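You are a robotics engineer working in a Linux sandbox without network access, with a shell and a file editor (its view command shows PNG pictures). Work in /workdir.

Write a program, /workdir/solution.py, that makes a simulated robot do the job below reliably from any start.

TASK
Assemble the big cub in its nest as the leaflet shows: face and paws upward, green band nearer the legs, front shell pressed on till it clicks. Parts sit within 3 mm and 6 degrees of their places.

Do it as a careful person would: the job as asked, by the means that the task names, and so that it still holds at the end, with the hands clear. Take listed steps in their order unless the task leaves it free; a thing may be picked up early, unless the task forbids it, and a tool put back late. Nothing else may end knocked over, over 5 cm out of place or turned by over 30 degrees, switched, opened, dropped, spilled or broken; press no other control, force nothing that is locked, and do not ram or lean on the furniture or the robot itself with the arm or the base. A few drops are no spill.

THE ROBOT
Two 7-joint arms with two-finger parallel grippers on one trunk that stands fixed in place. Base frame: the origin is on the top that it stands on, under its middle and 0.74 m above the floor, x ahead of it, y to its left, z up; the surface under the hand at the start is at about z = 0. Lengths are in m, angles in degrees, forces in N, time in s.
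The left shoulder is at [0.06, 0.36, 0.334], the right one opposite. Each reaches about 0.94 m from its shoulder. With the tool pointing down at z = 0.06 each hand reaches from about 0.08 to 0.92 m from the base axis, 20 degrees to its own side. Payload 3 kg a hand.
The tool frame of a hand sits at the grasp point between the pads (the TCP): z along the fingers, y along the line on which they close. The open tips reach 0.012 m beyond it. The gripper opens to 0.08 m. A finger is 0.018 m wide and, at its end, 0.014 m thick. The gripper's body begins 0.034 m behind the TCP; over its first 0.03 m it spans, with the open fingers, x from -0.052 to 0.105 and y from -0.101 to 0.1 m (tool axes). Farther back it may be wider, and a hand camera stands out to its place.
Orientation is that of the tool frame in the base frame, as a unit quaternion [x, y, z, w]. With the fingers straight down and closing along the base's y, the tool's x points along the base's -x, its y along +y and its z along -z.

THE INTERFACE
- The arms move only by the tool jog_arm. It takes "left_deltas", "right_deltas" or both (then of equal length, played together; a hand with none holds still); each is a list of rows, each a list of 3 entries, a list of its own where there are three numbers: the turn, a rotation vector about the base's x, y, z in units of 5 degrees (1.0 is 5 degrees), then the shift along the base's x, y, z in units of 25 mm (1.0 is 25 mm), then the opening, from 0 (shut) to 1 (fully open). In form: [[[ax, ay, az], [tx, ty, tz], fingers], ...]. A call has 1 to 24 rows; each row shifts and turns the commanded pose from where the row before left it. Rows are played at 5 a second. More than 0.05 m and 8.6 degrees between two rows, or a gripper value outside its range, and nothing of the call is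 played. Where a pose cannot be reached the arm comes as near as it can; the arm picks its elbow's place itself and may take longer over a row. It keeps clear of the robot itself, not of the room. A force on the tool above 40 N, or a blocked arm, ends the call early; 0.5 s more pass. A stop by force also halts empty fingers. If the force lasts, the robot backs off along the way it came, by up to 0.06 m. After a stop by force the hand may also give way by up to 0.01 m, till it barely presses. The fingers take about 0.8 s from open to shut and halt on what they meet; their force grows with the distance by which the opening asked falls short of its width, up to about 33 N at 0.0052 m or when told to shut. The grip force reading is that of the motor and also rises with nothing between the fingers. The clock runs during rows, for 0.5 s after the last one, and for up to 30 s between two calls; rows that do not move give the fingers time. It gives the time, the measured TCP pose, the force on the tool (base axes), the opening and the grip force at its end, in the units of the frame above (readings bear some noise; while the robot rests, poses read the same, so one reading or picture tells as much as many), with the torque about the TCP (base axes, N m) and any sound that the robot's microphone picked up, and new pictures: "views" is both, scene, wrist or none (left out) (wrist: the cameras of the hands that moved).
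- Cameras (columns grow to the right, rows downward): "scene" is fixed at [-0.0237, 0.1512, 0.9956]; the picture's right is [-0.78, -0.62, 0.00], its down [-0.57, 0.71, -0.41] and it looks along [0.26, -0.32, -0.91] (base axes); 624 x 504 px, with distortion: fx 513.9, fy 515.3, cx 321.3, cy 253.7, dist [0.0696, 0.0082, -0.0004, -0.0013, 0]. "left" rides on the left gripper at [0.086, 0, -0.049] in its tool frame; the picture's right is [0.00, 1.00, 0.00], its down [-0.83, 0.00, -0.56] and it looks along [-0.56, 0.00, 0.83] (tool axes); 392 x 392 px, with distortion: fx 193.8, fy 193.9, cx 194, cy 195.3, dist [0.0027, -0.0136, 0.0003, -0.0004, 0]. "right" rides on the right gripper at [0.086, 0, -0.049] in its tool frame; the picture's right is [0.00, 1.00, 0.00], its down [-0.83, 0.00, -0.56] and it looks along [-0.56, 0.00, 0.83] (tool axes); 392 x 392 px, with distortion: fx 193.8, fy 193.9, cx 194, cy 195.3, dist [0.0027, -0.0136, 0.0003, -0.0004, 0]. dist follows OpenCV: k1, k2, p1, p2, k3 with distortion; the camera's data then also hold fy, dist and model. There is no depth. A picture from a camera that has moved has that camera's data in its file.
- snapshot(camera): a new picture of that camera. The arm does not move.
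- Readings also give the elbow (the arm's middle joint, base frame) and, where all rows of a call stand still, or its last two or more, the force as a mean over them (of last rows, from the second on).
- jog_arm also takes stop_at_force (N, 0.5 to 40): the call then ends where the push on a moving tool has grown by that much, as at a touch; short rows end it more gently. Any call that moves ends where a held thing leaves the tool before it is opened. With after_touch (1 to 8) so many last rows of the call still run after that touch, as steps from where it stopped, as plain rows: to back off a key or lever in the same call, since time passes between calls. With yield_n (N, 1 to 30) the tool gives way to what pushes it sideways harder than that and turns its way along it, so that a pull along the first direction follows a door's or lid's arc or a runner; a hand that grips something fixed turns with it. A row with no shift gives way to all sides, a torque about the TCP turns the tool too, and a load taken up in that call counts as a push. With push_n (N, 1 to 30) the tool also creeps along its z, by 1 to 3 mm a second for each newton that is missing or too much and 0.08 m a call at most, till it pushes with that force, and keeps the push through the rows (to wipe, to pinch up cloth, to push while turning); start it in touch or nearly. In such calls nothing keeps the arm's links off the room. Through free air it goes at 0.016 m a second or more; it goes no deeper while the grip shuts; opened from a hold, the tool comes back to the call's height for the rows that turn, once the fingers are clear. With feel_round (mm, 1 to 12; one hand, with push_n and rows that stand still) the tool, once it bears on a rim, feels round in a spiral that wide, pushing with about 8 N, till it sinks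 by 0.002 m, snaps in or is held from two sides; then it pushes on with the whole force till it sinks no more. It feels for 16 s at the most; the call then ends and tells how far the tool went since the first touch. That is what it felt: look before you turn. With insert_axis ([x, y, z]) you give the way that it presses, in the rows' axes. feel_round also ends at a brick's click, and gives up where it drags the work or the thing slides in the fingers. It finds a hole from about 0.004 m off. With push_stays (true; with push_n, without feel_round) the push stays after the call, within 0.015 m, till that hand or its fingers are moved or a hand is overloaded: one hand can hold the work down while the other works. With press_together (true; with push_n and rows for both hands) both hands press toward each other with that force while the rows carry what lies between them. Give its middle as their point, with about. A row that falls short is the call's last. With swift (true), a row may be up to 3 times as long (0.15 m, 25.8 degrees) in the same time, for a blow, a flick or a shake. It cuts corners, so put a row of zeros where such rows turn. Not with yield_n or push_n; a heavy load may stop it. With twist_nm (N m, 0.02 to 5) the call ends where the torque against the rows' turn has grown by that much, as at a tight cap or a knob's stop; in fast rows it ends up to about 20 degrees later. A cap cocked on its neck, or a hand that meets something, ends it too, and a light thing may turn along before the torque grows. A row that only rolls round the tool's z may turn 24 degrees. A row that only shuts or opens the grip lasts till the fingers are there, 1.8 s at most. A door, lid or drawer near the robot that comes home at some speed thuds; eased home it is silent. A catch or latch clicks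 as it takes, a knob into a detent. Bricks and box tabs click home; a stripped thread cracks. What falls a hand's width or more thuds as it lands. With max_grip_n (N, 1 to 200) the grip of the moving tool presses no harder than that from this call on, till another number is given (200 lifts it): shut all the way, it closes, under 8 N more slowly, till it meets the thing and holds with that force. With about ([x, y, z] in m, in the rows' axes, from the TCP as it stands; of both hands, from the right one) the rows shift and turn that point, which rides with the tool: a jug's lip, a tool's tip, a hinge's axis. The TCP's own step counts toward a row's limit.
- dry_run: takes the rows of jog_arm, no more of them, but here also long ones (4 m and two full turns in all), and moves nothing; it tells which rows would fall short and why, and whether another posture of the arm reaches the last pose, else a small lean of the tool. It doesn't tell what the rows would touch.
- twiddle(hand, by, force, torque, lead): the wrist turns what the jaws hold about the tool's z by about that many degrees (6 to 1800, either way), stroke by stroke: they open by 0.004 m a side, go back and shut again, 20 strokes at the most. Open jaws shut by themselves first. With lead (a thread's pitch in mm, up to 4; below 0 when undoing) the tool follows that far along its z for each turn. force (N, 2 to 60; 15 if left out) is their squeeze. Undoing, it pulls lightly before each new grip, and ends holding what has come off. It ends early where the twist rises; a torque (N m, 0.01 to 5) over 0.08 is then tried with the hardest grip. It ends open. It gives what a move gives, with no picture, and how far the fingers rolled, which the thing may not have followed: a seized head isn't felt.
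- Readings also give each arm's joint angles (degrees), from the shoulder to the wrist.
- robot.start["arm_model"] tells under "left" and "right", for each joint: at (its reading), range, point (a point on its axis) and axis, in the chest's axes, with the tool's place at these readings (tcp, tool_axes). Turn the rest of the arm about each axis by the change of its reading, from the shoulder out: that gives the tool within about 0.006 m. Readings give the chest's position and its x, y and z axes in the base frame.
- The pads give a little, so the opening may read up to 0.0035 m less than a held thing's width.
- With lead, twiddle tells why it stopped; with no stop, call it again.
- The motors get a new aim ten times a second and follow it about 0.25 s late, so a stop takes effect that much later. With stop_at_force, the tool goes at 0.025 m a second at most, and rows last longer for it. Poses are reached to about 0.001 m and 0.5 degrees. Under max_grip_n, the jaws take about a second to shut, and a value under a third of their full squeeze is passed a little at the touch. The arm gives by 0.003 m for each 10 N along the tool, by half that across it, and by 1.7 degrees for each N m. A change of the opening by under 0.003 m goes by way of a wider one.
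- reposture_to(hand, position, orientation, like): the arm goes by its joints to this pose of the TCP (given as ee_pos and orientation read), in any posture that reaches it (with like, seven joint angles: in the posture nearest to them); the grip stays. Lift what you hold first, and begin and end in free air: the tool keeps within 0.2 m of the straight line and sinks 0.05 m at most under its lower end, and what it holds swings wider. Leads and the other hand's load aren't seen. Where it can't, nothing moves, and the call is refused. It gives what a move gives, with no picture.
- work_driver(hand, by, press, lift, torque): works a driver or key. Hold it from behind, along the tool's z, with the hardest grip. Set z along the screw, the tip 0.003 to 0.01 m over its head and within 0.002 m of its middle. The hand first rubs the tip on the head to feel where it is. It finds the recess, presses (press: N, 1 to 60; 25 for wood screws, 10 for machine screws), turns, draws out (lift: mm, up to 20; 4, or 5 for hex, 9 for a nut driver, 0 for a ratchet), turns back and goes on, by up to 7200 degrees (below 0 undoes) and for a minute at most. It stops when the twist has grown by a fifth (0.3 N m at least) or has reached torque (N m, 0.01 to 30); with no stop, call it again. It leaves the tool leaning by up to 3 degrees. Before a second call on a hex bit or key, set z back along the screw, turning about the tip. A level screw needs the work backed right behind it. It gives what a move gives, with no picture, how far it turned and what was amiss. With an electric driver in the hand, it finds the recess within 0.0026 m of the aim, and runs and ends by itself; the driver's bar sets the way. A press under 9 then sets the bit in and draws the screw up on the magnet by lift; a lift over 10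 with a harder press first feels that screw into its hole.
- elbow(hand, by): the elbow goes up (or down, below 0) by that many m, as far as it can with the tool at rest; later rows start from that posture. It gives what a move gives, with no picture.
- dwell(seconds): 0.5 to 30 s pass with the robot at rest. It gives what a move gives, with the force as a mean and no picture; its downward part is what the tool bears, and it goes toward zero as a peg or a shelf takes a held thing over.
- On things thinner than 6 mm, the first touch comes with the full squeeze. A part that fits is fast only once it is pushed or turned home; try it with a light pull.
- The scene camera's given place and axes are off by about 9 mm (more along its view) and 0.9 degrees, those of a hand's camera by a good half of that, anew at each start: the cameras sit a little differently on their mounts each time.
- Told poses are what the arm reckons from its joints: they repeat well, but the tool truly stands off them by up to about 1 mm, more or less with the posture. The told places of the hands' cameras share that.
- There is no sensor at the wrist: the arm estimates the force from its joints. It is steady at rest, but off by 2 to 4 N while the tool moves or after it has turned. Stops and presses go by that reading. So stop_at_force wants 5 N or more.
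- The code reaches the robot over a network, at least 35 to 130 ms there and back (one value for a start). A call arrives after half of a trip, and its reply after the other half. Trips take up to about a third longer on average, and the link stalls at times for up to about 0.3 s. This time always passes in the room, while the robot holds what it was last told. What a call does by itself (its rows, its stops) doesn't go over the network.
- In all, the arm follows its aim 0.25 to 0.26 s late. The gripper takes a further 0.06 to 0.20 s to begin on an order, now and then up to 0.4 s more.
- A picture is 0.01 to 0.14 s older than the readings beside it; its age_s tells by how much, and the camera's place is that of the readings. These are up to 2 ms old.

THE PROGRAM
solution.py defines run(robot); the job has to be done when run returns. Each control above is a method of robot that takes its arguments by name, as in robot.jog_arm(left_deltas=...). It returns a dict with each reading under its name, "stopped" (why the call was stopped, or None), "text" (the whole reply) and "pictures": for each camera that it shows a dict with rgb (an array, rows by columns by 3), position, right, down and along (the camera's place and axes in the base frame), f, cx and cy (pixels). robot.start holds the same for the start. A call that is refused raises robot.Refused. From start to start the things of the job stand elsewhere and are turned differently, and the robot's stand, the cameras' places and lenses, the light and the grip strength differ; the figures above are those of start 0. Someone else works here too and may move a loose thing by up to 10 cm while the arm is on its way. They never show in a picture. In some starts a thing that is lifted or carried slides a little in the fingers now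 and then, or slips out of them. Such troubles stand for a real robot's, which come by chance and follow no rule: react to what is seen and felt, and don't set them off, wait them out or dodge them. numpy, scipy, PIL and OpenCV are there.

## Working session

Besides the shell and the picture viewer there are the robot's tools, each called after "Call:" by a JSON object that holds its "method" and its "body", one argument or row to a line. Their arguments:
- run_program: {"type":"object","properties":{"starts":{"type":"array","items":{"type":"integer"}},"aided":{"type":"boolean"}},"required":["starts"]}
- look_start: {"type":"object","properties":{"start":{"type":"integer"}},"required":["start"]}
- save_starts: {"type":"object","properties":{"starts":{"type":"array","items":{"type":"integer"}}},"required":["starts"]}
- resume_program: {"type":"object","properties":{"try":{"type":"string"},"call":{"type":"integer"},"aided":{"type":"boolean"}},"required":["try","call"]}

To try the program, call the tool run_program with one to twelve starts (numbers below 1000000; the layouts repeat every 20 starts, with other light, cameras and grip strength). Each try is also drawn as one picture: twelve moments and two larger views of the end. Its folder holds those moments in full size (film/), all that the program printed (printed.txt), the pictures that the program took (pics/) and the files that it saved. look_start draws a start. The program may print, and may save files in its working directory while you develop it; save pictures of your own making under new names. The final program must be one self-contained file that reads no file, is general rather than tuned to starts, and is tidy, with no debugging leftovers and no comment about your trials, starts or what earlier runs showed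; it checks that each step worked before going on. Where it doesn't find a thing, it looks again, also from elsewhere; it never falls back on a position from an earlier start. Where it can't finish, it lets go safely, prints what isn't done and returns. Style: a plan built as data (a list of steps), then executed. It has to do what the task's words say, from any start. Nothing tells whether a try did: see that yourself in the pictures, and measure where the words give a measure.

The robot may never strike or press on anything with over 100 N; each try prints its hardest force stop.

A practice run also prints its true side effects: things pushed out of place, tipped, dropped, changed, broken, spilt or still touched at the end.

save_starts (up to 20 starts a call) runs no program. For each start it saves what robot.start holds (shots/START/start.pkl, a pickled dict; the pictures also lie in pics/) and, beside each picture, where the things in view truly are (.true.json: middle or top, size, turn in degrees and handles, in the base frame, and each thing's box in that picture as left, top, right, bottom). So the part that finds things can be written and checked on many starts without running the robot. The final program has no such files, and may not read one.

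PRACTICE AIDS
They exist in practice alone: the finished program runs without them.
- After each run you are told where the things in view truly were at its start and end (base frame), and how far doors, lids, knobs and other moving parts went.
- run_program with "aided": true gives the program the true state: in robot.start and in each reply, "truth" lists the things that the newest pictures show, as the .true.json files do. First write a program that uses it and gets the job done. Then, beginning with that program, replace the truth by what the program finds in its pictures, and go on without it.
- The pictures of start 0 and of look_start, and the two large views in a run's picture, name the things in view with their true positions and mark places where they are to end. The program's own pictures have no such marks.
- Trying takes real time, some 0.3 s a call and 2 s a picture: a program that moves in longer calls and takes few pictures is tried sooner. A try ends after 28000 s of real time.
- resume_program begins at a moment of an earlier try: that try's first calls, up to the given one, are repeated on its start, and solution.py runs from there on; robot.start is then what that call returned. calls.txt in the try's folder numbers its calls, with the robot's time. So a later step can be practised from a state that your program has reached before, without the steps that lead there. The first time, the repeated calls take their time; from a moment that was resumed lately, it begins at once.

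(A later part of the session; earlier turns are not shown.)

```bash
cd /workdir; ls; ls dev runs; wc -l dev/*.py; cat dev/geo.py
```

```text
dev
pics
runs
shots
solution.py
start0
v
dev:
H6.npy
base.py
e1.py
e2.py
e3.py
e4.py
e5.py
e6.py
fit.json
fitshape.py
geo.py
kin.py
m1.py
m2.py
m3.py
m4.py
mk.sh
obs.pkl
shapes0.py
sheet.py
vis.py

runs:
002_start0
003_start6
004_start6
005_start15
006_start6
007_start6
   44 dev/base.py
   20 dev/e1.py
   19 dev/e2.py
   32 dev/e3.py
   29 dev/e4.py
   15 dev/e5.py
   31 dev/e6.py
   66 dev/fitshape.py
  252 dev/geo.py
  122 dev/kin.py
   22 dev/m1.py
   56 dev/m2.py
   18 dev/m3.py
   21 dev/m4.py
   66 dev/shapes0.py
   14 dev/sheet.py
   28 dev/vis.py
  855 total
import cv2
import numpy as np
from scipy import ndimage
from scipy.spatial.transform import Rotation

MM = 0.001


# ---------------------------------------------------------------- poses (4 x 4 matrices)

def pose(rot=None, pos=(0, 0, 0)):
    m = np.eye(4)
    if rot is not None:
        m[:3, :3] = rot
    m[:3, 3] = pos
    return m


def turn(axis, degrees):
    return pose(Rotation.from_euler(axis, degrees, degrees=True).as_matrix())


def shift(x=0.0, y=0.0, z=0.0):
    return pose(pos=(x, y, z))


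def flat(x, y, yaw, z=0.0):
    return shift(x, y, z) @ turn("z", yaw)


def twist(v):
    """The pose given by a shift (m) and a rotation vector (rad)."""
    return pose(Rotation.from_rotvec(v[3:6]).as_matrix(), v[:3])


def untwist(m):
    return np.r_[m[:3, 3], Rotation.from_matrix(m[:3, :3]).as_rotvec()]


def inv(m):
    return pose(m[:3, :3].T, -m[:3, :3].T @ m[:3, 3])


def apply(m, points):
    return np.asarray(points) @ m[:3, :3].T + m[:3, 3]


def yaw_of(m):
    return np.degrees(np.arctan2(m[1, 0], m[0, 0]))


def tilt_of(m):
    return np.degrees(np.arccos(np.clip(m[2, 2], -1, 1)))


def angle_of(m):
    return np.degrees(np.linalg.norm(untwist(m)[3:]))


def wrap(degrees):
    return (degrees + 180) % 360 - 180


# ---------------------------------------------------------------- shapes (given in mm)

TABLE, CREAM, RIM, BORE, TAN, BROWN, GREEN, PURPLE, PLATE, MARK, PAD, OTHER = range(12)
COLOURS = np.array([(50, 78, 98), (190, 178, 142), (225, 212, 172), (55, 52, 40), (160, 122, 80), (55, 40, 34),
                    (32, 98, 55), (120, 60, 165), (62, 64, 62), (185, 190, 180), (35, 35, 35), (0, 0, 0)], float)


def loft(rings, paint):
    """A surface through closed rings of points; paint is one colour, or one for each strip."""
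    rings = np.asarray(rings, float)
    n, m = rings.shape[:2]
    i, j = np.mgrid[:n - 1, :m]
    a, b = i * m + j, i * m + (j + 1) % m
    faces = np.concatenate([np.stack([a, b, b + m], -1), np.stack([a, b + m, a + m], -1)]).reshape(-1, 3)
    paint = np.asarray(paint)
    paint = np.broadcast_to(paint[:, None] if paint.ndim == 1 else paint, (n - 1, m))
    return rings.reshape(-1, 3), faces, np.tile(paint.ravel(), 2)


def oval(x, y, z, a, b=None, yaw=0.0, n=24):
    t = np.linspace(0, 2 * np.pi, n, endpoint=False)
    return apply(flat(x, y, yaw, z), np.c_[a * np.cos(t), (a if b is None else b) * np.sin(t), 0 * t])


def onto_blob(points, x, y, z, a, b, c, along=2.0, across=2.0):
    """Points moved towards or away from the middle of a superellipsoid till they lie on it."""
    d = points - (x, y, z)
    q = np.abs(d / (a, b, c)) + 1e-9
    size = (q[..., 0] ** along + (q[..., 1] ** across + q[..., 2] ** across) ** (along / across)) ** (1 / along)
    return d / size[..., None] + (x, y, z)


def blob(spec, paint=CREAM, n=14):
    u, t = np.meshgrid(np.linspace(0, np.pi, n + 1), np.linspace(0, 2 * np.pi, 2 * n, endpoint=False), indexing="ij")
    ball = np.stack([np.cos(u), np.sin(u) * np.cos(t), np.sin(u) * np.sin(t)], -1)
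    return loft(onto_blob(ball * spec[3:6] + spec[:3], *spec), paint)


def spot(spec, x, y, z, a, b, paint, lean=0.0):
    """A patch of colour on a blob, round the point (x, y, z)."""
    discs = [apply(shift(x, y, z) @ turn("y", lean), oval(0, 0, 0, a * k, b * k, n=16)) for k in (0, 0.5, 1)]
    skin = np.array(spec, float)
    skin[3:6] += 0.15
    return loft(onto_blob(np.array(discs), *skin), paint)


def box(x0, x1, y0, y1, z0, z1, paint):
    corners = np.array([(x0, y0), (x1, y0), (x1, y1), (x0, y1)], float)
    middle = np.tile(corners.mean(0), (4, 1))
    return loft([np.c_[c, [z] * 4] for c, z in ((middle, z0), (corners, z0), (corners, z1), (middle, z1))], paint)


class Shape:
    def __init__(self, pieces):
        first = np.cumsum([0] + [len(p[0]) for p in pieces])
        self.points = np.concatenate([p[0] for p in pieces]) * MM
        self.faces = np.concatenate([p[1] + k for p, k in zip(pieces, first)])
        self.paint = np.concatenate([p[2] for p in pieces])
        self.middle = (self.points.min(0) + self.points.max(0)) / 2


# ---------------------------------------------------------------- pictures

class Picture:
    """An undistorted picture, with its camera's told pose."""

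    def __init__(self, data):
        self.focal = np.array([data["f"], data.get("fy", data["f"])])
        self.centre = np.array([data["cx"], data["cy"]])
        k = np.array([[self.focal[0], 0, self.centre[0]], [0, self.focal[1], self.centre[1]], [0, 0, 1]])
        self.size = np.array(data["rgb"].shape[1::-1])
        maps = cv2.initUndistortRectifyMap(k, np.array(data.get("dist", [0] * 5), float), None, k,
                                           tuple(self.size), cv2.CV_32FC1)
        self.rgb = cv2.remap(np.asarray(data["rgb"], np.float32), *maps, cv2.INTER_CUBIC,
                             borderMode=cv2.BORDER_REPLICATE)
        axes = np.stack([data["right"], data["down"], data["along"]], 1)
        self.told = pose(Rotation.from_matrix(axes).as_matrix(), data["position"])

    def project(self, points):
        return points[..., :2] / np.maximum(points[..., 2:], 1e-3) * self.focal + self.centre

    def rays(self, pixels):
        flat_ = (np.asarray(pixels, float) - self.centre) / self.focal
        return np.concatenate([flat_, np.ones(flat_.shape[:-1] + (1,))], -1)

    def sample(self, pixels):
        p = pixels.astype(np.float32)
        return cv2.remap(self.rgb, p[..., 0], p[..., 1], cv2.INTER_CUBIC, borderMode=cv2.BORDER_REPLICATE)

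    def window(self, points, margin):
        pixels = self.project(points)
        low = np.clip(np.floor(pixels.min(0) - margin), 0, self.size - 2)
        return low, np.clip(np.ceil(pixels.max(0) + margin), low + 1, self.size - 1)


class Drawing:
    """Shapes as a picture's camera sees them; items are (shape, its pose in the camera's frame)."""

    def __init__(self, picture, items, window, scale):
        self.picture, self.scale, self.origin = picture, scale, window[0]
        width, height = ((window[1] - window[0]) * scale).astype(int) + 1
        corners = np.concatenate([apply(m, s.points)[s.faces] for s, m in items])
        owner = np.concatenate([np.full(len(s.faces), i) for i, (s, _) in enumerate(items)] + [[-1]])
        paint = np.concatenate([s.paint for s, _ in items] + [[TABLE]])
        normal = np.cross(corners[:, 1] - corners[:, 0], corners[:, 2] - corners[:, 0])
        offset = (normal * corners[:, 0]).sum(1)
        flat_ = (picture.project(corners) - self.origin) * scale
        top = np.clip(np.ceil(flat_[..., 1].min(1)), 0, height).astype(int)
        rows = np.clip(np.ceil(flat_[..., 1].max(1)), 0, height).astype(int) - top
        rows[(corners[..., 2].min(1) < 0.005) | (np.abs(offset) < 1e-16)] = 0
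        rows[(flat_[..., 0].max(1) < 0) | (flat_[..., 0].min(1) > width)] = 0
        face, y = spread(top, rows)
        a, b = flat_[face], flat_[face][:, [1, 2, 0]]
        with np.errstate(all="ignore"):
            x = a[..., 0] + (y[:, None] - a[..., 1]) * (b[..., 0] - a[..., 0]) / (b[..., 1] - a[..., 1])
        crosses = (a[..., 1] <= y[:, None]) != (b[..., 1] <= y[:, None])
        left = np.clip(np.ceil(np.where(crosses, x, np.inf).min(1)), 0, width).astype(int)
        right = np.clip(np.ceil(np.where(crosses, x, -np.inf).max(1)), 0, width).astype(int)
        plane = normal[face] / offset[face, None]
        at_zero = (plane * picture.rays(np.c_[0 * y, y] / scale + self.origin)).sum(1)
        span, x = spread(left, np.maximum(right - left, 0))
        nearness = at_zero[span] + x * (plane[:, 0] / (scale * picture.focal[0]))[span]
        key = np.zeros(width * height, np.int64)
        np.maximum.at(key, y[span] * width + x, (np.clip(nearness * 1e6, 1, 1e9).astype(np.int64) << 20) + face[span])
        key = key.reshape(height, width)
        self.face = np.where(key > 0, key & 0xFFFFF, -1)
        self.depth = 1e6 / np.maximum(key >> 20, 1)
        self.owner, self.paint = owner[self.face], paint[self.face]

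    def pixels(self, x, y):
        return np.stack([x, y], -1) / self.scale + self.origin

    def outline(self, wanted, clear=2.0):
        """Points where a colour of a wanted item ends: place, normal in the picture, colours and item."""
        label = self.paint
        found = []
        for dy, dx in ((0, 1), (1, 0)):
            y, x = np.nonzero(label[dy:, dx:] != label[:label.shape[0] - dy, :label.shape[1] - dx])
            keep = (x if dy else y) % self.scale == 0
            y, x = y[keep], x[keep]
            swap = self.depth[y + dy, x + dx] < self.depth[y, x]
            found.append(np.c_[x + dx * swap, y + dy * swap, x + dx * ~swap, y + dy * ~swap])
        x, y, ox, oy = np.concatenate(found).T
        reach = int(np.ceil(clear * self.scale)) + 2
        keep = np.isin(self.owner[y, x], wanted) & (np.minimum(x, y) > reach)
        keep &= (x < label.shape[1] - reach - 1) & (y < label.shape[0] - reach - 1)
        x, y, ox, oy = x[keep], y[keep], ox[keep], oy[keep]
        inner, outer = label[y, x], label[oy, ox]
        dy, dx = np.mgrid[-self.scale - 1:self.scale + 2, -self.scale - 1:self.scale + 2].reshape(2, -1)
        weight = np.exp(-(dx * dx + dy * dy) / self.scale ** 2)
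        normal = sum((same * weight) @ np.c_[dx, dy] for same in (
            label[oy[:, None] + dy, ox[:, None] + dx] == outer[:, None],
            -1.0 * (label[y[:, None] + dy, x[:, None] + dx] == inner[:, None])))
        normal /= np.linalg.norm(normal, axis=1, keepdims=True) + 1e-9
        keep = (inner != OTHER) & (outer != OTHER) & (np.abs((normal * np.c_[ox - x, oy - y]).sum(1)) > 0.65)
        for side, own in ((-1, inner), (1, outer)):
            for far in (0.5, 1.0):
                step = np.rint(normal * side * far * clear * self.scale).astype(int)
                seen = label[y + step[:, 1], x + step[:, 0]]
                keep &= (seen == own) | (np.isin(seen, (CREAM, RIM)) & np.isin(own, (CREAM, RIM)) & (
                    ~np.isin(inner + outer - own, (CREAM, RIM))))
        place = self.picture.rays(self.pixels((x + ox) / 2, (y + oy) / 2)) * self.depth[y, x, None]
        return dict(place=place[keep], normal=normal[keep], inner=inner[keep], outer=outer[keep],
                    owner=self.owner[y, x][keep], face=self.face[y, x][keep])


def spread(first, count):
    """For runs of whole numbers: each member's run, and the member."""
    run = np.repeat(np.arange(len(count)), count)
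    return run, np.arange(len(run)) + (first - (np.cumsum(count) - count))[run]


def find_edges(picture, pixels, normal, inner, outer, reach):
    """How far along each normal the picture changes from the inner colour to the outer, and how strongly."""
    step = 0.25
    u = np.arange(-reach - 2, reach + 2 + step / 2, step)
    contrast = COLOURS[inner] - COLOURS[outer]
    contrast /= np.linalg.norm(contrast, axis=1, keepdims=True)
    along = normal[:, ::-1] * (1, -1)
    line = pixels[:, None] + u[:, None] * normal[:, None]
    colours = sum(picture.sample(line + k * along[:, None]) for k in (-0.7, 0, 0.7)) / 3
    slope = -ndimage.gaussian_filter1d((colours * contrast[:, None]).sum(2), 0.5 / step, 1, order=1) / step
    peaks = np.zeros_like(slope)
    peaks[:, 1:-1] = np.where((slope[:, 1:-1] >= slope[:, :-2]) & (slope[:, 1:-1] > slope[:, 2:]), slope[:, 1:-1], 0)
    score = np.sqrt(np.maximum(peaks, 0)) * np.exp(-0.5 * (u / reach) ** 2) * (np.abs(u) <= reach)
    best, rows = np.clip(score.argmax(1), 1, len(u) - 2), np.arange(len(pixels))
    before, at, after = (slope[rows, best + k] for k in (-1, 0, 1))
    fraction = np.clip(0.5 * (before - after) / np.minimum(before - 2 * at + after, -1e-6), -0.5, 0.5)
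    return u[best] + fraction * step, np.where(score.max(1) > 0, at, 0)
```

```bash
cd /workdir; cat dev/shapes0.py; cat dev/fit.json; cat dev/kin.py; cat dev/base.py; cat dev/mk.sh
```

```text
from geo import *
def eyelet(outer,bore,z0,z1,half,end):
    rings=[oval(0,0,z,r) for r,z in ((bore,z0),(outer,z0),(outer,z1),(bore,z1),(bore,z0))]
    return [loft(rings,[CREAM,CREAM,CREAM,BORE]),box(4,end,-half,half,z0,z1,CREAM)]
def arm(P):
    b=np.array([P['x'],0,P['z'],P['a'],P['b'],P['c'],P['p'],P['q']])
    return Shape(eyelet(P['ro'],P['ri'],P['z0'],P['z1'],P['hw'],18)+[blob(b),spot(b,P['sx'],0,16,P['sa'],P['sb'],TAN)])
ARM=dict(x=30.5,z=8.6,a=17.3,b=8.5,c=8.6,p=2.6,q=2.0,ro=5.6,ri=2.8,z0=5,z1=11,hw=3.4,sx=41,sa=3.2,sb=3.6)
def leg(P):
    b=np.array([P['x'],0,P['z'],P['a'],P['b'],P['c'],P['p'],P['q']]); f=np.array([P['fx'],0,P['fz'],P['fa'],P['fb'],P['fc'],P['fp'],P['fq']])
    return Shape(eyelet(P['ro'],P['ri'],P['z0'],P['z1'],P['hw'],18)+[blob(b),blob(f),spot(f,P['sx'],0,26,P['sa'],P['sb'],TAN)]+[spot(f,P['tx'],s*P['ty'],25,P['ta'],P['tb'],TAN) for s in(-1,1)]+[spot(f,48,0,P['uz'],P['ua'],P['ub'],TAN,90)])
LEG=dict(x=30.5,z=9.6,a=17.3,b=10,c=9.6,p=2.6,q=2.0,ro=5.6,ri=2.8,z0=5,z1=11,hw=3.4,fx=40,fz=15,fa=8,fb=9,fc=12,fp=2.0,fq=2.0,sx=42,sa=1.6,sb=1.6,tx=42,ty=4.3,ta=1.4,tb=1.2,uz=14,ua=5,ub=4.5)
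def head(P):
    b=np.array([P['x'],0,P['z'],P['a'],P['b'],P['c'],P['p'],P['q']])
    out=eyelet(P['ro'],P['ri'],P['z0'],P['z1'],P['hw'],18)+[blob(b,n=18),blob(np.array([P['mx'],0,P['mz'],6.5,8.5,5]),n=8),blob(np.array([P['nx'],0,P['nz'],P['na'],P['nb'],1.5]),BROWN,6)]
    for s in(-1,1):
        e=np.array([P['ex'],s*P['ey'],P['ez'],P['ea'],P['eb'],P['ec']])
        out+=[blob(e,n=10),spot(e,P['sx'],s*P['sy'],P['ez']+5,P['sa'],P['sb'],TAN),blob(np.array([P['ix'],s*P['iy'],P['iz'],P['ia'],P['ia'],P['ic']]),BROWN,6)]
    for k in range(5):
        v,f,c=blob(np.array([P['pr'],0,0,P['pa'],P['pb'],P['pc']]),PURPLE,6)
        out.append((apply(shift(P['px'],0,P['pz'])@turn('y',P['pl'])@turn('z',72*k),v),f,c))
    out.append(blob(np.array([P['px'],0,P['pz'],3,3,2]),PURPLE,4))
    return Shape(out)
HEAD=dict(x=32,z=15,a=19,b=23,c=15,p=2.2,q=2.2,ro=5.6,ri=2.8,z0=6,z1=12,hw=3.4,mx=28,mz=28,nx=30,nz=33,na=1.9,nb=2.6,ex=48,ey=18,ez=16,ea=7.5,eb=7.5,ec=5,sx=50,sy=19,sa=2.6,sb=2.8,ix=37,iy=9,iz=28,ia=1.8,ic=1.5,px=46,pz=31,pl=25,pr=5.5,pa=4.5,pb=4,pc=2.2)
def front(P):
    a,b,h=P['a'],P['b'],P['h']
    def ring(x,grow=0):
        # cross-section at x
        k=np.sqrt(max(1-(x/a)**2,0)); t=np.linspace(0,np.pi,25)
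        e=2/P['p']; rho=np.cos(t)
        y=b*k*rho; r=np.sqrt(np.clip((x/a)**2+(y/b)**2,0,1)); z=P['z']+h*(1-r**P['p'])**(1/P['q'])
        return np.c_[np.full(27,x),np.r_[y,-b*k,b*k],np.r_[z,0,0]]
    xs=np.r_[-a*np.cos(np.linspace(0,np.arccos(-P['g0']/a),10)),np.linspace(P['g0'],P['g1'],4)[1:-1],-a*np.cos(np.linspace(np.arccos(-P['g1']/a),np.pi,18))]
    paint=np.full((len(xs)-1,27),CREAM); paint[9:12]=GREEN
    return Shape([loft([ring(x) for x in xs],paint)])
FRONT=dict(a=29,b=25,h=13,z=4,p=2.0,q=2.0,g0=-14,g1=-3)
def back(P):
    a,b=P['a'],P['b']
    out=[loft([oval(0,0,z,a*k,b*k,n=48) for k,z in((0,0),(P['k0'],0),(P['k1'],P['zf']*0.25),(P['k2'],P['zf']*0.6),(1,P['zf']),(0,P['zf']))],CREAM)]
    for s,(i,j) in ((1,(0,1)),(-1,(0,1)),(1,(2,3)),(-1,(2,3)),(1,(4,5))):
        def arc(pre,da):
            t=s*np.radians(np.linspace(P[pre+str(i)],P[pre+str(j)] if j<5 else 360-P[pre+'4'],10)); return np.c_[(a-da)*np.cos(t),(b-da)*np.sin(t)]
        o,n=arc('o',0),arc('i',P['w'])
        r=np.stack([np.c_[q,[z]*10] for q,z in((o,P['zf']),(o,P['zt']),(n,P['zt']),(n,P['zf']))],1)
        r=np.concatenate([np.tile(r[:1].mean(1,keepdims=True),(1,4,1)),r,np.tile(r[-1:].mean(1,keepdims=True),(1,4,1))])
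        paint=np.full((11,4),CREAM); paint[1:-1,1]=RIM
        out.append(loft(r,paint))
    for x,y in((P['hx'],0),(P['ax'],P['ay']),(P['ax'],-P['ay']),(P['lx'],P['ly']),(P['lx'],-P['ly'])):
        out.append(loft([oval(x,y,z,r,n=12) for r,z in((2.4,P['zf']),(2.4,P['zp']-2),(P['rp'],P['zp']),(0,P['zp']))],[CREAM,CREAM,RIM]))
    return Shape(out)
BACK=dict(a=29,b=25,k0=0.8,k1=0.9,k2=0.97,zf=12,zt=21,w=2.3,o0=12,o1=55,o2=76,o3=131,o4=159,i0=12,i1=55,i2=76,i3=131,i4=159,hx=19,ax=8.5,ay=14,lx=-16,ly=9.5,zp=27,rp=1.6)
def nest(P):
    zt=P['zt']; r=P['r']; n=48
    t=np.radians(np.linspace(0,90,12)); cs=[]
    for k,(x,y) in enumerate(((P['x1']-r,P['y']-r),(P['x0']+r,P['y']-r),(P['x0']+r,r-P['y']),(P['x1']-r,r-P['y']))):
        cs.append(np.c_[x+r*np.cos(t+k*np.pi/2),y+r*np.sin(t+k*np.pi/2)])
    o=np.concatenate(cs); pk=oval(P['px'],0,zt,P['pa'],P['pb'],n=n)
    out=[loft([np.c_[o,[0]*n],np.c_[o,[zt]*n],pk,pk-(0,0,P['pd']),oval(0,0,zt-P['pd'],0,n=n)],PLATE)]
    marks=[(P['hx'],0,P['ha'],P['hb'],0)]
    for s in(-1,1):
        marks+=[(P['ex'],s*P['ey'],P['er'],P['er'],0),(P['ax'],s*P['ay'],P['aa'],P['ab'],s*70),(P['lx'],s*P['ly'],P['aa'],P['lb'],s*150)]
        out.append(box(P['px']-P['tw'],P['px']+P['tw'],s*70,s*P['ty'],0,P['tz'],PLATE))
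        out.append(loft([oval(0,s*P['sy'],P['tz']+z,k,n=12) for k,z in((5.5,0),(5.5,2),(0,3))],OTHER))
    out+=[loft([oval(x,y,zt+0.1,a*k,b*k,w,n=48) for k in(0,1)],MARK) for x,y,a,b,w in marks]
    return Shape(out)
NEST=dict(zt=18.1,r=7,x0=-72,x1=90,y=74,px=0,pa=30,pb=26,pd=8,hx=52,ha=20.81,hb=24.75,ex=67.44,ey=17.89,er=7.86,ax=18.63,ay=43.35,aa=17.29,ab=9.86,lx=-44.68,ly=25.36,lb=11.34,tw=11,ty=96,tz=4,sy=86)
{"nest": {"zt": 18.563741794193273, "r": 9.016688884250522, "x0": -73.00600182311615, "x1": 91.047894294293, "y": 75.3663385814117, "px": 0, "pa": 30, "pb": 26, "pd": 8, "hx": 52, "ha": 20.991155412024845, "hb": 24.917276898046705, "ex": 67.42470964602803, "ey": 17.84102150630497, "er": 8.052016768226375, "ax": 18.762090574065926, "ay": 43.23281584431256, "aa": 17.447529153920453, "ab": 10.070448540457194, "lx": -44.386154623665135, "ly": 25.293048124245942, "lb": 11.518852099724377, "tw": 12.4301827092907, "ty": 98.0634867356304, "tz": 2.8162347196895197, "sy": 86}, "arm": {"x": 30.2124911174633, "z": 7.4039618296545004, "a": 17.78352915032028, "b": 8.38969044929506, "c": 9.070646973795794, "p": 2.6136577872260545, "q": 2.8409502577496046, "ro": 5.4954179082111105, "ri": 2.8556827123831483, "z0": 4.560531788377084, "z1": 11.588658066026277, "hw": 3.4018277665921737, "sx": 40.92667351921219, "sa": 4.283487337378065, "sb": 3.7856010305330265}, "leg": {"x": 29.76429458501321, "z": 8.681845993739662, "a": 17.293821582878802, "b": 9.885929655385908, "c": 9.668050386665582, "p": 2.699978657976294, "q": 2.7201512067929494, "ro": 5.455057787224255, "ri": 2.9036981719144648, "z0": 5.327035616579463, "z1": 12.285179677588435, "hw": 3.3501088938963544, "fx": 40.61177050053974, "fz": 16.528248423415626, "fa": 7.577784981500901, "fb": 8.901208338707068, "fc": 10.243503710674888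, "fp": 2.343587508641974, "fq": 2.5174961131770077, "sx": 42.19853164218517, "sa": 1.6656018845754323, "sb": 1.441561974331309, "tx": 42.28108702267434, "ty": 4.114232518825434, "ta": 1.4034665553934775, "tb": 1.2155318080450297, "uz": 15.100259060168474, "ua": 6.052565932000186, "ub": 5.977042698369672}, "head": {"x": 33.13184222693025, "z": 14.273039232093591, "a": 20.12307121450133, "b": 23.592689423467903, "c": 16.81973078678875, "p": 2.177766263510786, "q": 2.2130896738546317, "ro": 5.3998133521535, "ri": 2.958604988063526, "z0": 5.955180840701608, "z1": 12.713362394681914, "hw": 3.305281617550615, "mx": 28, "mz": 28, "nx": 29.77296948575057, "nz": 34.769379826489384, "na": 1.9016022714427672, "nb": 2.778446191666354, "ex": 49.45955787549195, "ey": 17.7741676420796, "ez": 15.299522766253084, "ea": 7.361560005044869, "eb": 7.455422773049663, "ec": 4.542858649279826, "sx": 53.068042234415486, "sy": 20.271513516992922, "sa": 4.366470629127762, "sb": 4.45008776031415, "ix": 38.11958555010796, "iy": 9.189395464383928, "iz": 29.634517896522286, "ia": 2.1016591197317456, "ic": 1.2474489175266543, "px": 48.94925534202061, "pz": 27.915227082542657, "pl": 37.31127709439352, "pr": 6.587834167572457, "pa": 4.411915431689191, "pb": 4.920927298440588, "pc": 3.6576576517294566}, "front": {"a": 28.854979810139092, "b": 24.858726513642274, "h": 12.7807671871896, "z": 4.4774987318205115, "p": 2.449212857298359, "q": 2.6223907695804023, "g0": -14.031240296657385, "g1": -1.8922786894081565}, "back": {"a": 28.670845371645907, "b": 24.731057123573674, "k0": 0.8, "k1": 0.9, "k2": 1.0074848475289562, "zf": 13.826757970828735, "zt": 21.454515665154904, "w": 2.099159524574386, "o0": 12.042248843850965, "o1": 53.97852282326654, "o2": 76.04833264040072, "o3": 133.99369118340442, "o4": 157.95626811511158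, "i0": 11.908330090198506, "i1": 54.16597372028358, "i2": 75.7684879771284, "i3": 134.0295701019562, "i4": 157.94471854721633, "hx": 19.192710221285797, "ax": 9.223197736817452, "ay": 13.724467934951221, "lx": -15.745816658964667, "ly": 9.903634865308359, "zp": 27.34598798506517, "rp": 1.744446291837153}}from geo import *
import heapq


# ---------------------------------------------------------------- the arms and the room

DOWN = turn("y", 180)  # fingers straight down, the hand's camera towards the robot
MOUNT = pose(Rotation.from_matrix([[0, -0.82706, -0.56213], [1, 0, 0], [0, -0.56213, 0.82706]]).as_matrix(),
             (0.086, 0, -0.0488))  # a hand's camera in its tool frame, as told
FULL_OPENING = 0.08
TIP = 0.012  # how far the fingertips reach beyond the TCP

# Balls (x, y, z, radius) that cover the hand, in the tool frame, and one finger, from its pad's face.
HAND_BALLS = np.array([(0, y, z, 0.024) for y in np.linspace(-0.078, 0.078, 7) for z in (-0.057, -0.08)]
                      + [(0.087, 0, -0.053, 0.02), (0.05, 0, -0.08, 0.016), (-0.033, 0, -0.065, 0.024),
                         (0, 0, -0.13, 0.048), (-0.06, 0, -0.122, 0.032)])
FINGER_BALLS = np.array([(x, y, z, 0.0045) for x in (-0.0048, 0.0048) for y in (0.004, 0.010) for z in (0.0078, 0)]
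                        + [(0, 0.012, -0.011, 0.011), (0, 0.017, -0.026, 0.012)])


def box_gap(points, low, high):
    """Signed distance of points from an upright box."""
    d = np.maximum(np.asarray(low) - points, points - high)
    return np.linalg.norm(np.maximum(d, 0), axis=-1) + np.minimum(d.max(-1), 0)


def post_gap(points, radius, top):
    """Signed distance of points from a cylinder that stands on the origin."""
    side, above = np.hypot(points[..., 0], points[..., 1]) - radius, points[..., 2] - top
    return np.hypot(np.maximum(side, 0), np.maximum(above, 0)) + np.minimum(np.maximum(side, above), 0)


def mast_gap(points):
    return np.minimum.reduce([post_gap(points, 0.05, 0.07), post_gap(points, 0.02, 2.0),
                              box_gap(points, (-0.09, -0.028, 0.07), (0.06, 0.028, 0.11))])


def ball_gaps(a, ra, b, rb):
    """The least gap between two sets of balls, for each leading index."""
    d = (a * a).sum(-1)[..., :, None] + (b * b).sum(-1)[..., None, :] - 2 * a @ np.swapaxes(b, -1, -2)
    return (np.sqrt(np.maximum(d, 0)) - ra[:, None] - rb).min((-1, -2))


class Linkage:
    """One arm's kinematics. Postures are arrays of seven joint angles in degrees, many at a time."""

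    def __init__(self, start, side):
        model = start["arm_model"][side]
        chest = pose(np.array(start["chest axes"]).T, start["chest position"])
        self.at, self.limits = np.array(model["at"]), np.array(model["range"]) + (3, -3)
        self.pivots, self.axes = apply(chest, model["point"]), np.array(model["axis"]) @ chest[:3, :3].T
        self.axes /= np.linalg.norm(self.axes, axis=1, keepdims=True)
        self.tool_at = pose(Rotation.from_quat(start[side + "_orientation"]).as_matrix(), start[side + "_ee_pos"])
        self.cross = np.cross(np.eye(3), self.axes[:, None])
        shoulder, upper, elbow, wrist, flange = self.pivots[[0, 2, 3, 4, 6]]
        across, up = self.axes[[1, 3, 5]], np.array([0, 0, 1.0])
        fore = self.axes[4] * np.sign(self.axes[4] @ (wrist - elbow))
        foot = shoulder * (1, 1, 0)
        balls = [(0, foot + d, r) for d, r in (((0, 0, 0.04), 0.076), ((-0.05, 0, 0.02), 0.088),
                                                ((-0.09, 0, 0.02), 0.07), ((0, 0, 0.12), 0.064))]
        balls += [(1, shoulder - up * d, 0.06) for d in (0.14, 0.07)]
        balls += [(1, shoulder + across[0] * d, 0.06) for d in (-0.07, 0, 0.07)]
        balls += [(2, shoulder + (upper - shoulder) * k, 0.06) for k in (0.25, 0.45, 0.65)]
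        balls += [(3, (shoulder + 5 * upper + 6 * elbow) / 12, 0.06)]
        balls += [(3, elbow + across[1] * d, 0.058) for d in (-0.055, 0, 0.055)]
        balls += [(5, wrist - fore * d + across[2] * e, r) for d, e, r in (
            (0.31, 0, 0.06), (0.24, 0, 0.058), (0.18, 0.045, 0.048), (0.12, 0.08, 0.036), (0.06, 0.09, 0.038),
            (0, 0.078, 0.052), (0, 0.01, 0.054))]
        balls += [(6, flange - self.tool_at[:3, 2] * d, 0.048) for d in (0.09, 0.14)]
        balls += [(7, apply(self.tool_at, b[:3]), b[3]) for b in HAND_BALLS]
        self.link, self.balls, self.radii = (np.array(v) for v in zip(*balls))

    def frames(self, postures):
        """How each link has moved from its place at the start."""
        a = np.radians(np.atleast_2d(postures) - self.at)[..., None, None]
        steps = np.tile(np.eye(4), (len(a), 7, 1, 1))
        steps[..., :3, :3] += np.sin(a) * self.cross + (1 - np.cos(a)) * (self.cross @ self.cross)
        steps[..., :3, 3] = self.pivots - (steps[..., :3, :3] @ self.pivots[..., None])[..., 0]
        out = np.tile(np.eye(4), (len(a), 8, 1, 1))
        for i in range(7):
            out[:, i + 1] = out[:, i] @ steps[:, i]
        return out

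    def tool(self, postures):
        return self.frames(postures)[:, 7] @ self.tool_at

    def body(self, postures):
        """The tool's poses and the centres of the balls that cover the arm."""
        frames = self.frames(postures)
        own = frames[:, self.link]
        return frames[:, 7] @ self.tool_at, (own[..., :3, :3] @ self.balls[..., None])[..., 0] + own[..., :3, 3]

    def solve(self, targets, seeds, rounds=30):
        """From each seed a posture that reaches its target, and whether it does."""
        q = np.clip(np.atleast_2d(seeds), *self.limits.T).astype(float)
        for _ in range(rounds + 1):
            frames = self.frames(q)
            tool = frames[:, 7] @ self.tool_at
            spin = Rotation.from_matrix(targets[..., :3, :3] @ np.swapaxes(tool[:, :3, :3], 1, 2)).as_rotvec()
            error = np.c_[targets[..., :3, 3] - tool[:, :3, 3], 0.3 * spin]
            reached = np.linalg.norm(error, axis=1) < 5e-4
            if reached.all():
                break
            axes = (frames[:, :7, :3, :3] @ self.axes[..., None])[..., 0]
            pivots = (frames[:, :7, :3, :3] @ self.pivots[..., None])[..., 0] + frames[:, :7, :3, 3]
            jac = np.concatenate([np.cross(axes, tool[:, None, :3, 3] - pivots), 0.3 * axes], 2)
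            for _ in range(2):
                step = (jac @ np.linalg.solve(np.swapaxes(jac, 1, 2) @ jac + 2e-4 * np.eye(6), error[..., None]))[..., 0]
                jac[((q <= self.limits[:, 0]) & (step < 0)) | ((q >= self.limits[:, 1]) & (step > 0))] = 0
            step *= np.minimum(1, 0.5 / (np.abs(step).max(1, keepdims=True) + 1e-9))
            q = np.clip(q + np.degrees(step) * ~reached[:, None], *self.limits.T)
        return q, reached

    def own_gap(self, balls, other_balls, other_radii):
        """How clear postures are of the arm's own root, of the mast and of the other arm."""
        root, far, moving = self.link <= 2, self.link >= 6, self.link >= 2
        wrist = (self.link == 5) & (np.linalg.norm(self.balls - self.pivots[4], axis=1) < 0.13)
        far = far | wrist
        return np.minimum.reduce([
            ball_gaps(balls[:, far], self.radii[far], balls[:, root], self.radii[root]),
            ball_gaps(balls[:, moving], self.radii[moving], other_balls, other_radii),
            (mast_gap(balls[:, moving]) - self.radii[moving]).min(1)])
import numpy as np, pickle, os, sys
from scipy.spatial.transform import Rotation as Rot
CAM_P=np.array([0.086,0,-0.049])
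DOWN=np.diag([-1.,1,-1])
def rz(a): return Rot.from_euler('z',a,degrees=True).as_matrix()
def ry(a): return Rot.from_euler('y',a,degrees=True).as_matrix()
def rx(a): return Rot.from_euler('x',a,degrees=True).as_matrix()
class Bot:
    def __init__(s,robot):
        s.r=robot; s.last=dict(robot.start); s.op={h:min(1,robot.start[h+'_opening']/0.08) for h in('left','right')}; s.log=[]
    def pose(s,h):
        return np.array(s.last[h+'_ee_pos']),Rot.from_quat(s.last[h+'_orientation']).as_matrix()
    def jog(s,h,rows,**k):
        k.setdefault('views','none')
        o=s.r.jog_arm(**{h+'_deltas':rows},**k); s.last.update(o)
        if o['stopped']: print('STOP',o['stopped'])
        return o
    def move(s,h,p,R=None,op=None,step=0.04,ang=7.5,**k):
        p0,R0=s.pose(h)
        if R is None:R=R0
        if op is not None:s.op[h]=op
        d=np.array(p)-p0; w=Rot.from_matrix(R@R0.T).as_rotvec(degrees=True)
        n=int(max(1,np.ceil(np.linalg.norm(d)/step),np.ceil(np.linalg.norm(w)/ang)))
        row=[(w/n/5).tolist(),(d/n/0.025).tolist(),float(s.op[h])]
        while n>0:
            m=min(n,24);n-=m
            o=s.jog(h,[row]*m,**k)
            if o['stopped']:break
        return o
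    def snap(s,h,tag=''):
        o=s.r.snapshot(camera=h); s.last.update(o)
        pic=dict(o['pictures'][h]); 
        if h!='scene': pic['tool']=s.pose(h); pic['opening']=s.last[h+'_opening']; pic['joints']=s.last[h+'_joint angles']
        pic['tag']=tag; pic['cam']=h; pic['truth']=o.get('truth')
        s.log.append(pic); return pic
    def save(s): pickle.dump(s.log,open('log.pkl','wb'))
def look_pose(target,yaw,pitch,dist,off=0):
    """camera at dist from target, which lies off degrees above the picture's middle"""
    R=rz(yaw)@ry(pitch)@DOWN
    a=np.radians(34.1-off)
    d=R@np.array([-np.sin(a),0,np.cos(a)])
    return np.array(target)-d*dist-R@CAM_P,R
def truth(robot,name):
    return [t for t in robot.start['truth'] if t['name']==name]
#!/bin/bash
# concatenate modules into solution.py
cd /workdir/dev; cat "$@" | grep -v -E '^from (geo|kin|shapes|see|room|job) import' > ../solution.py
```

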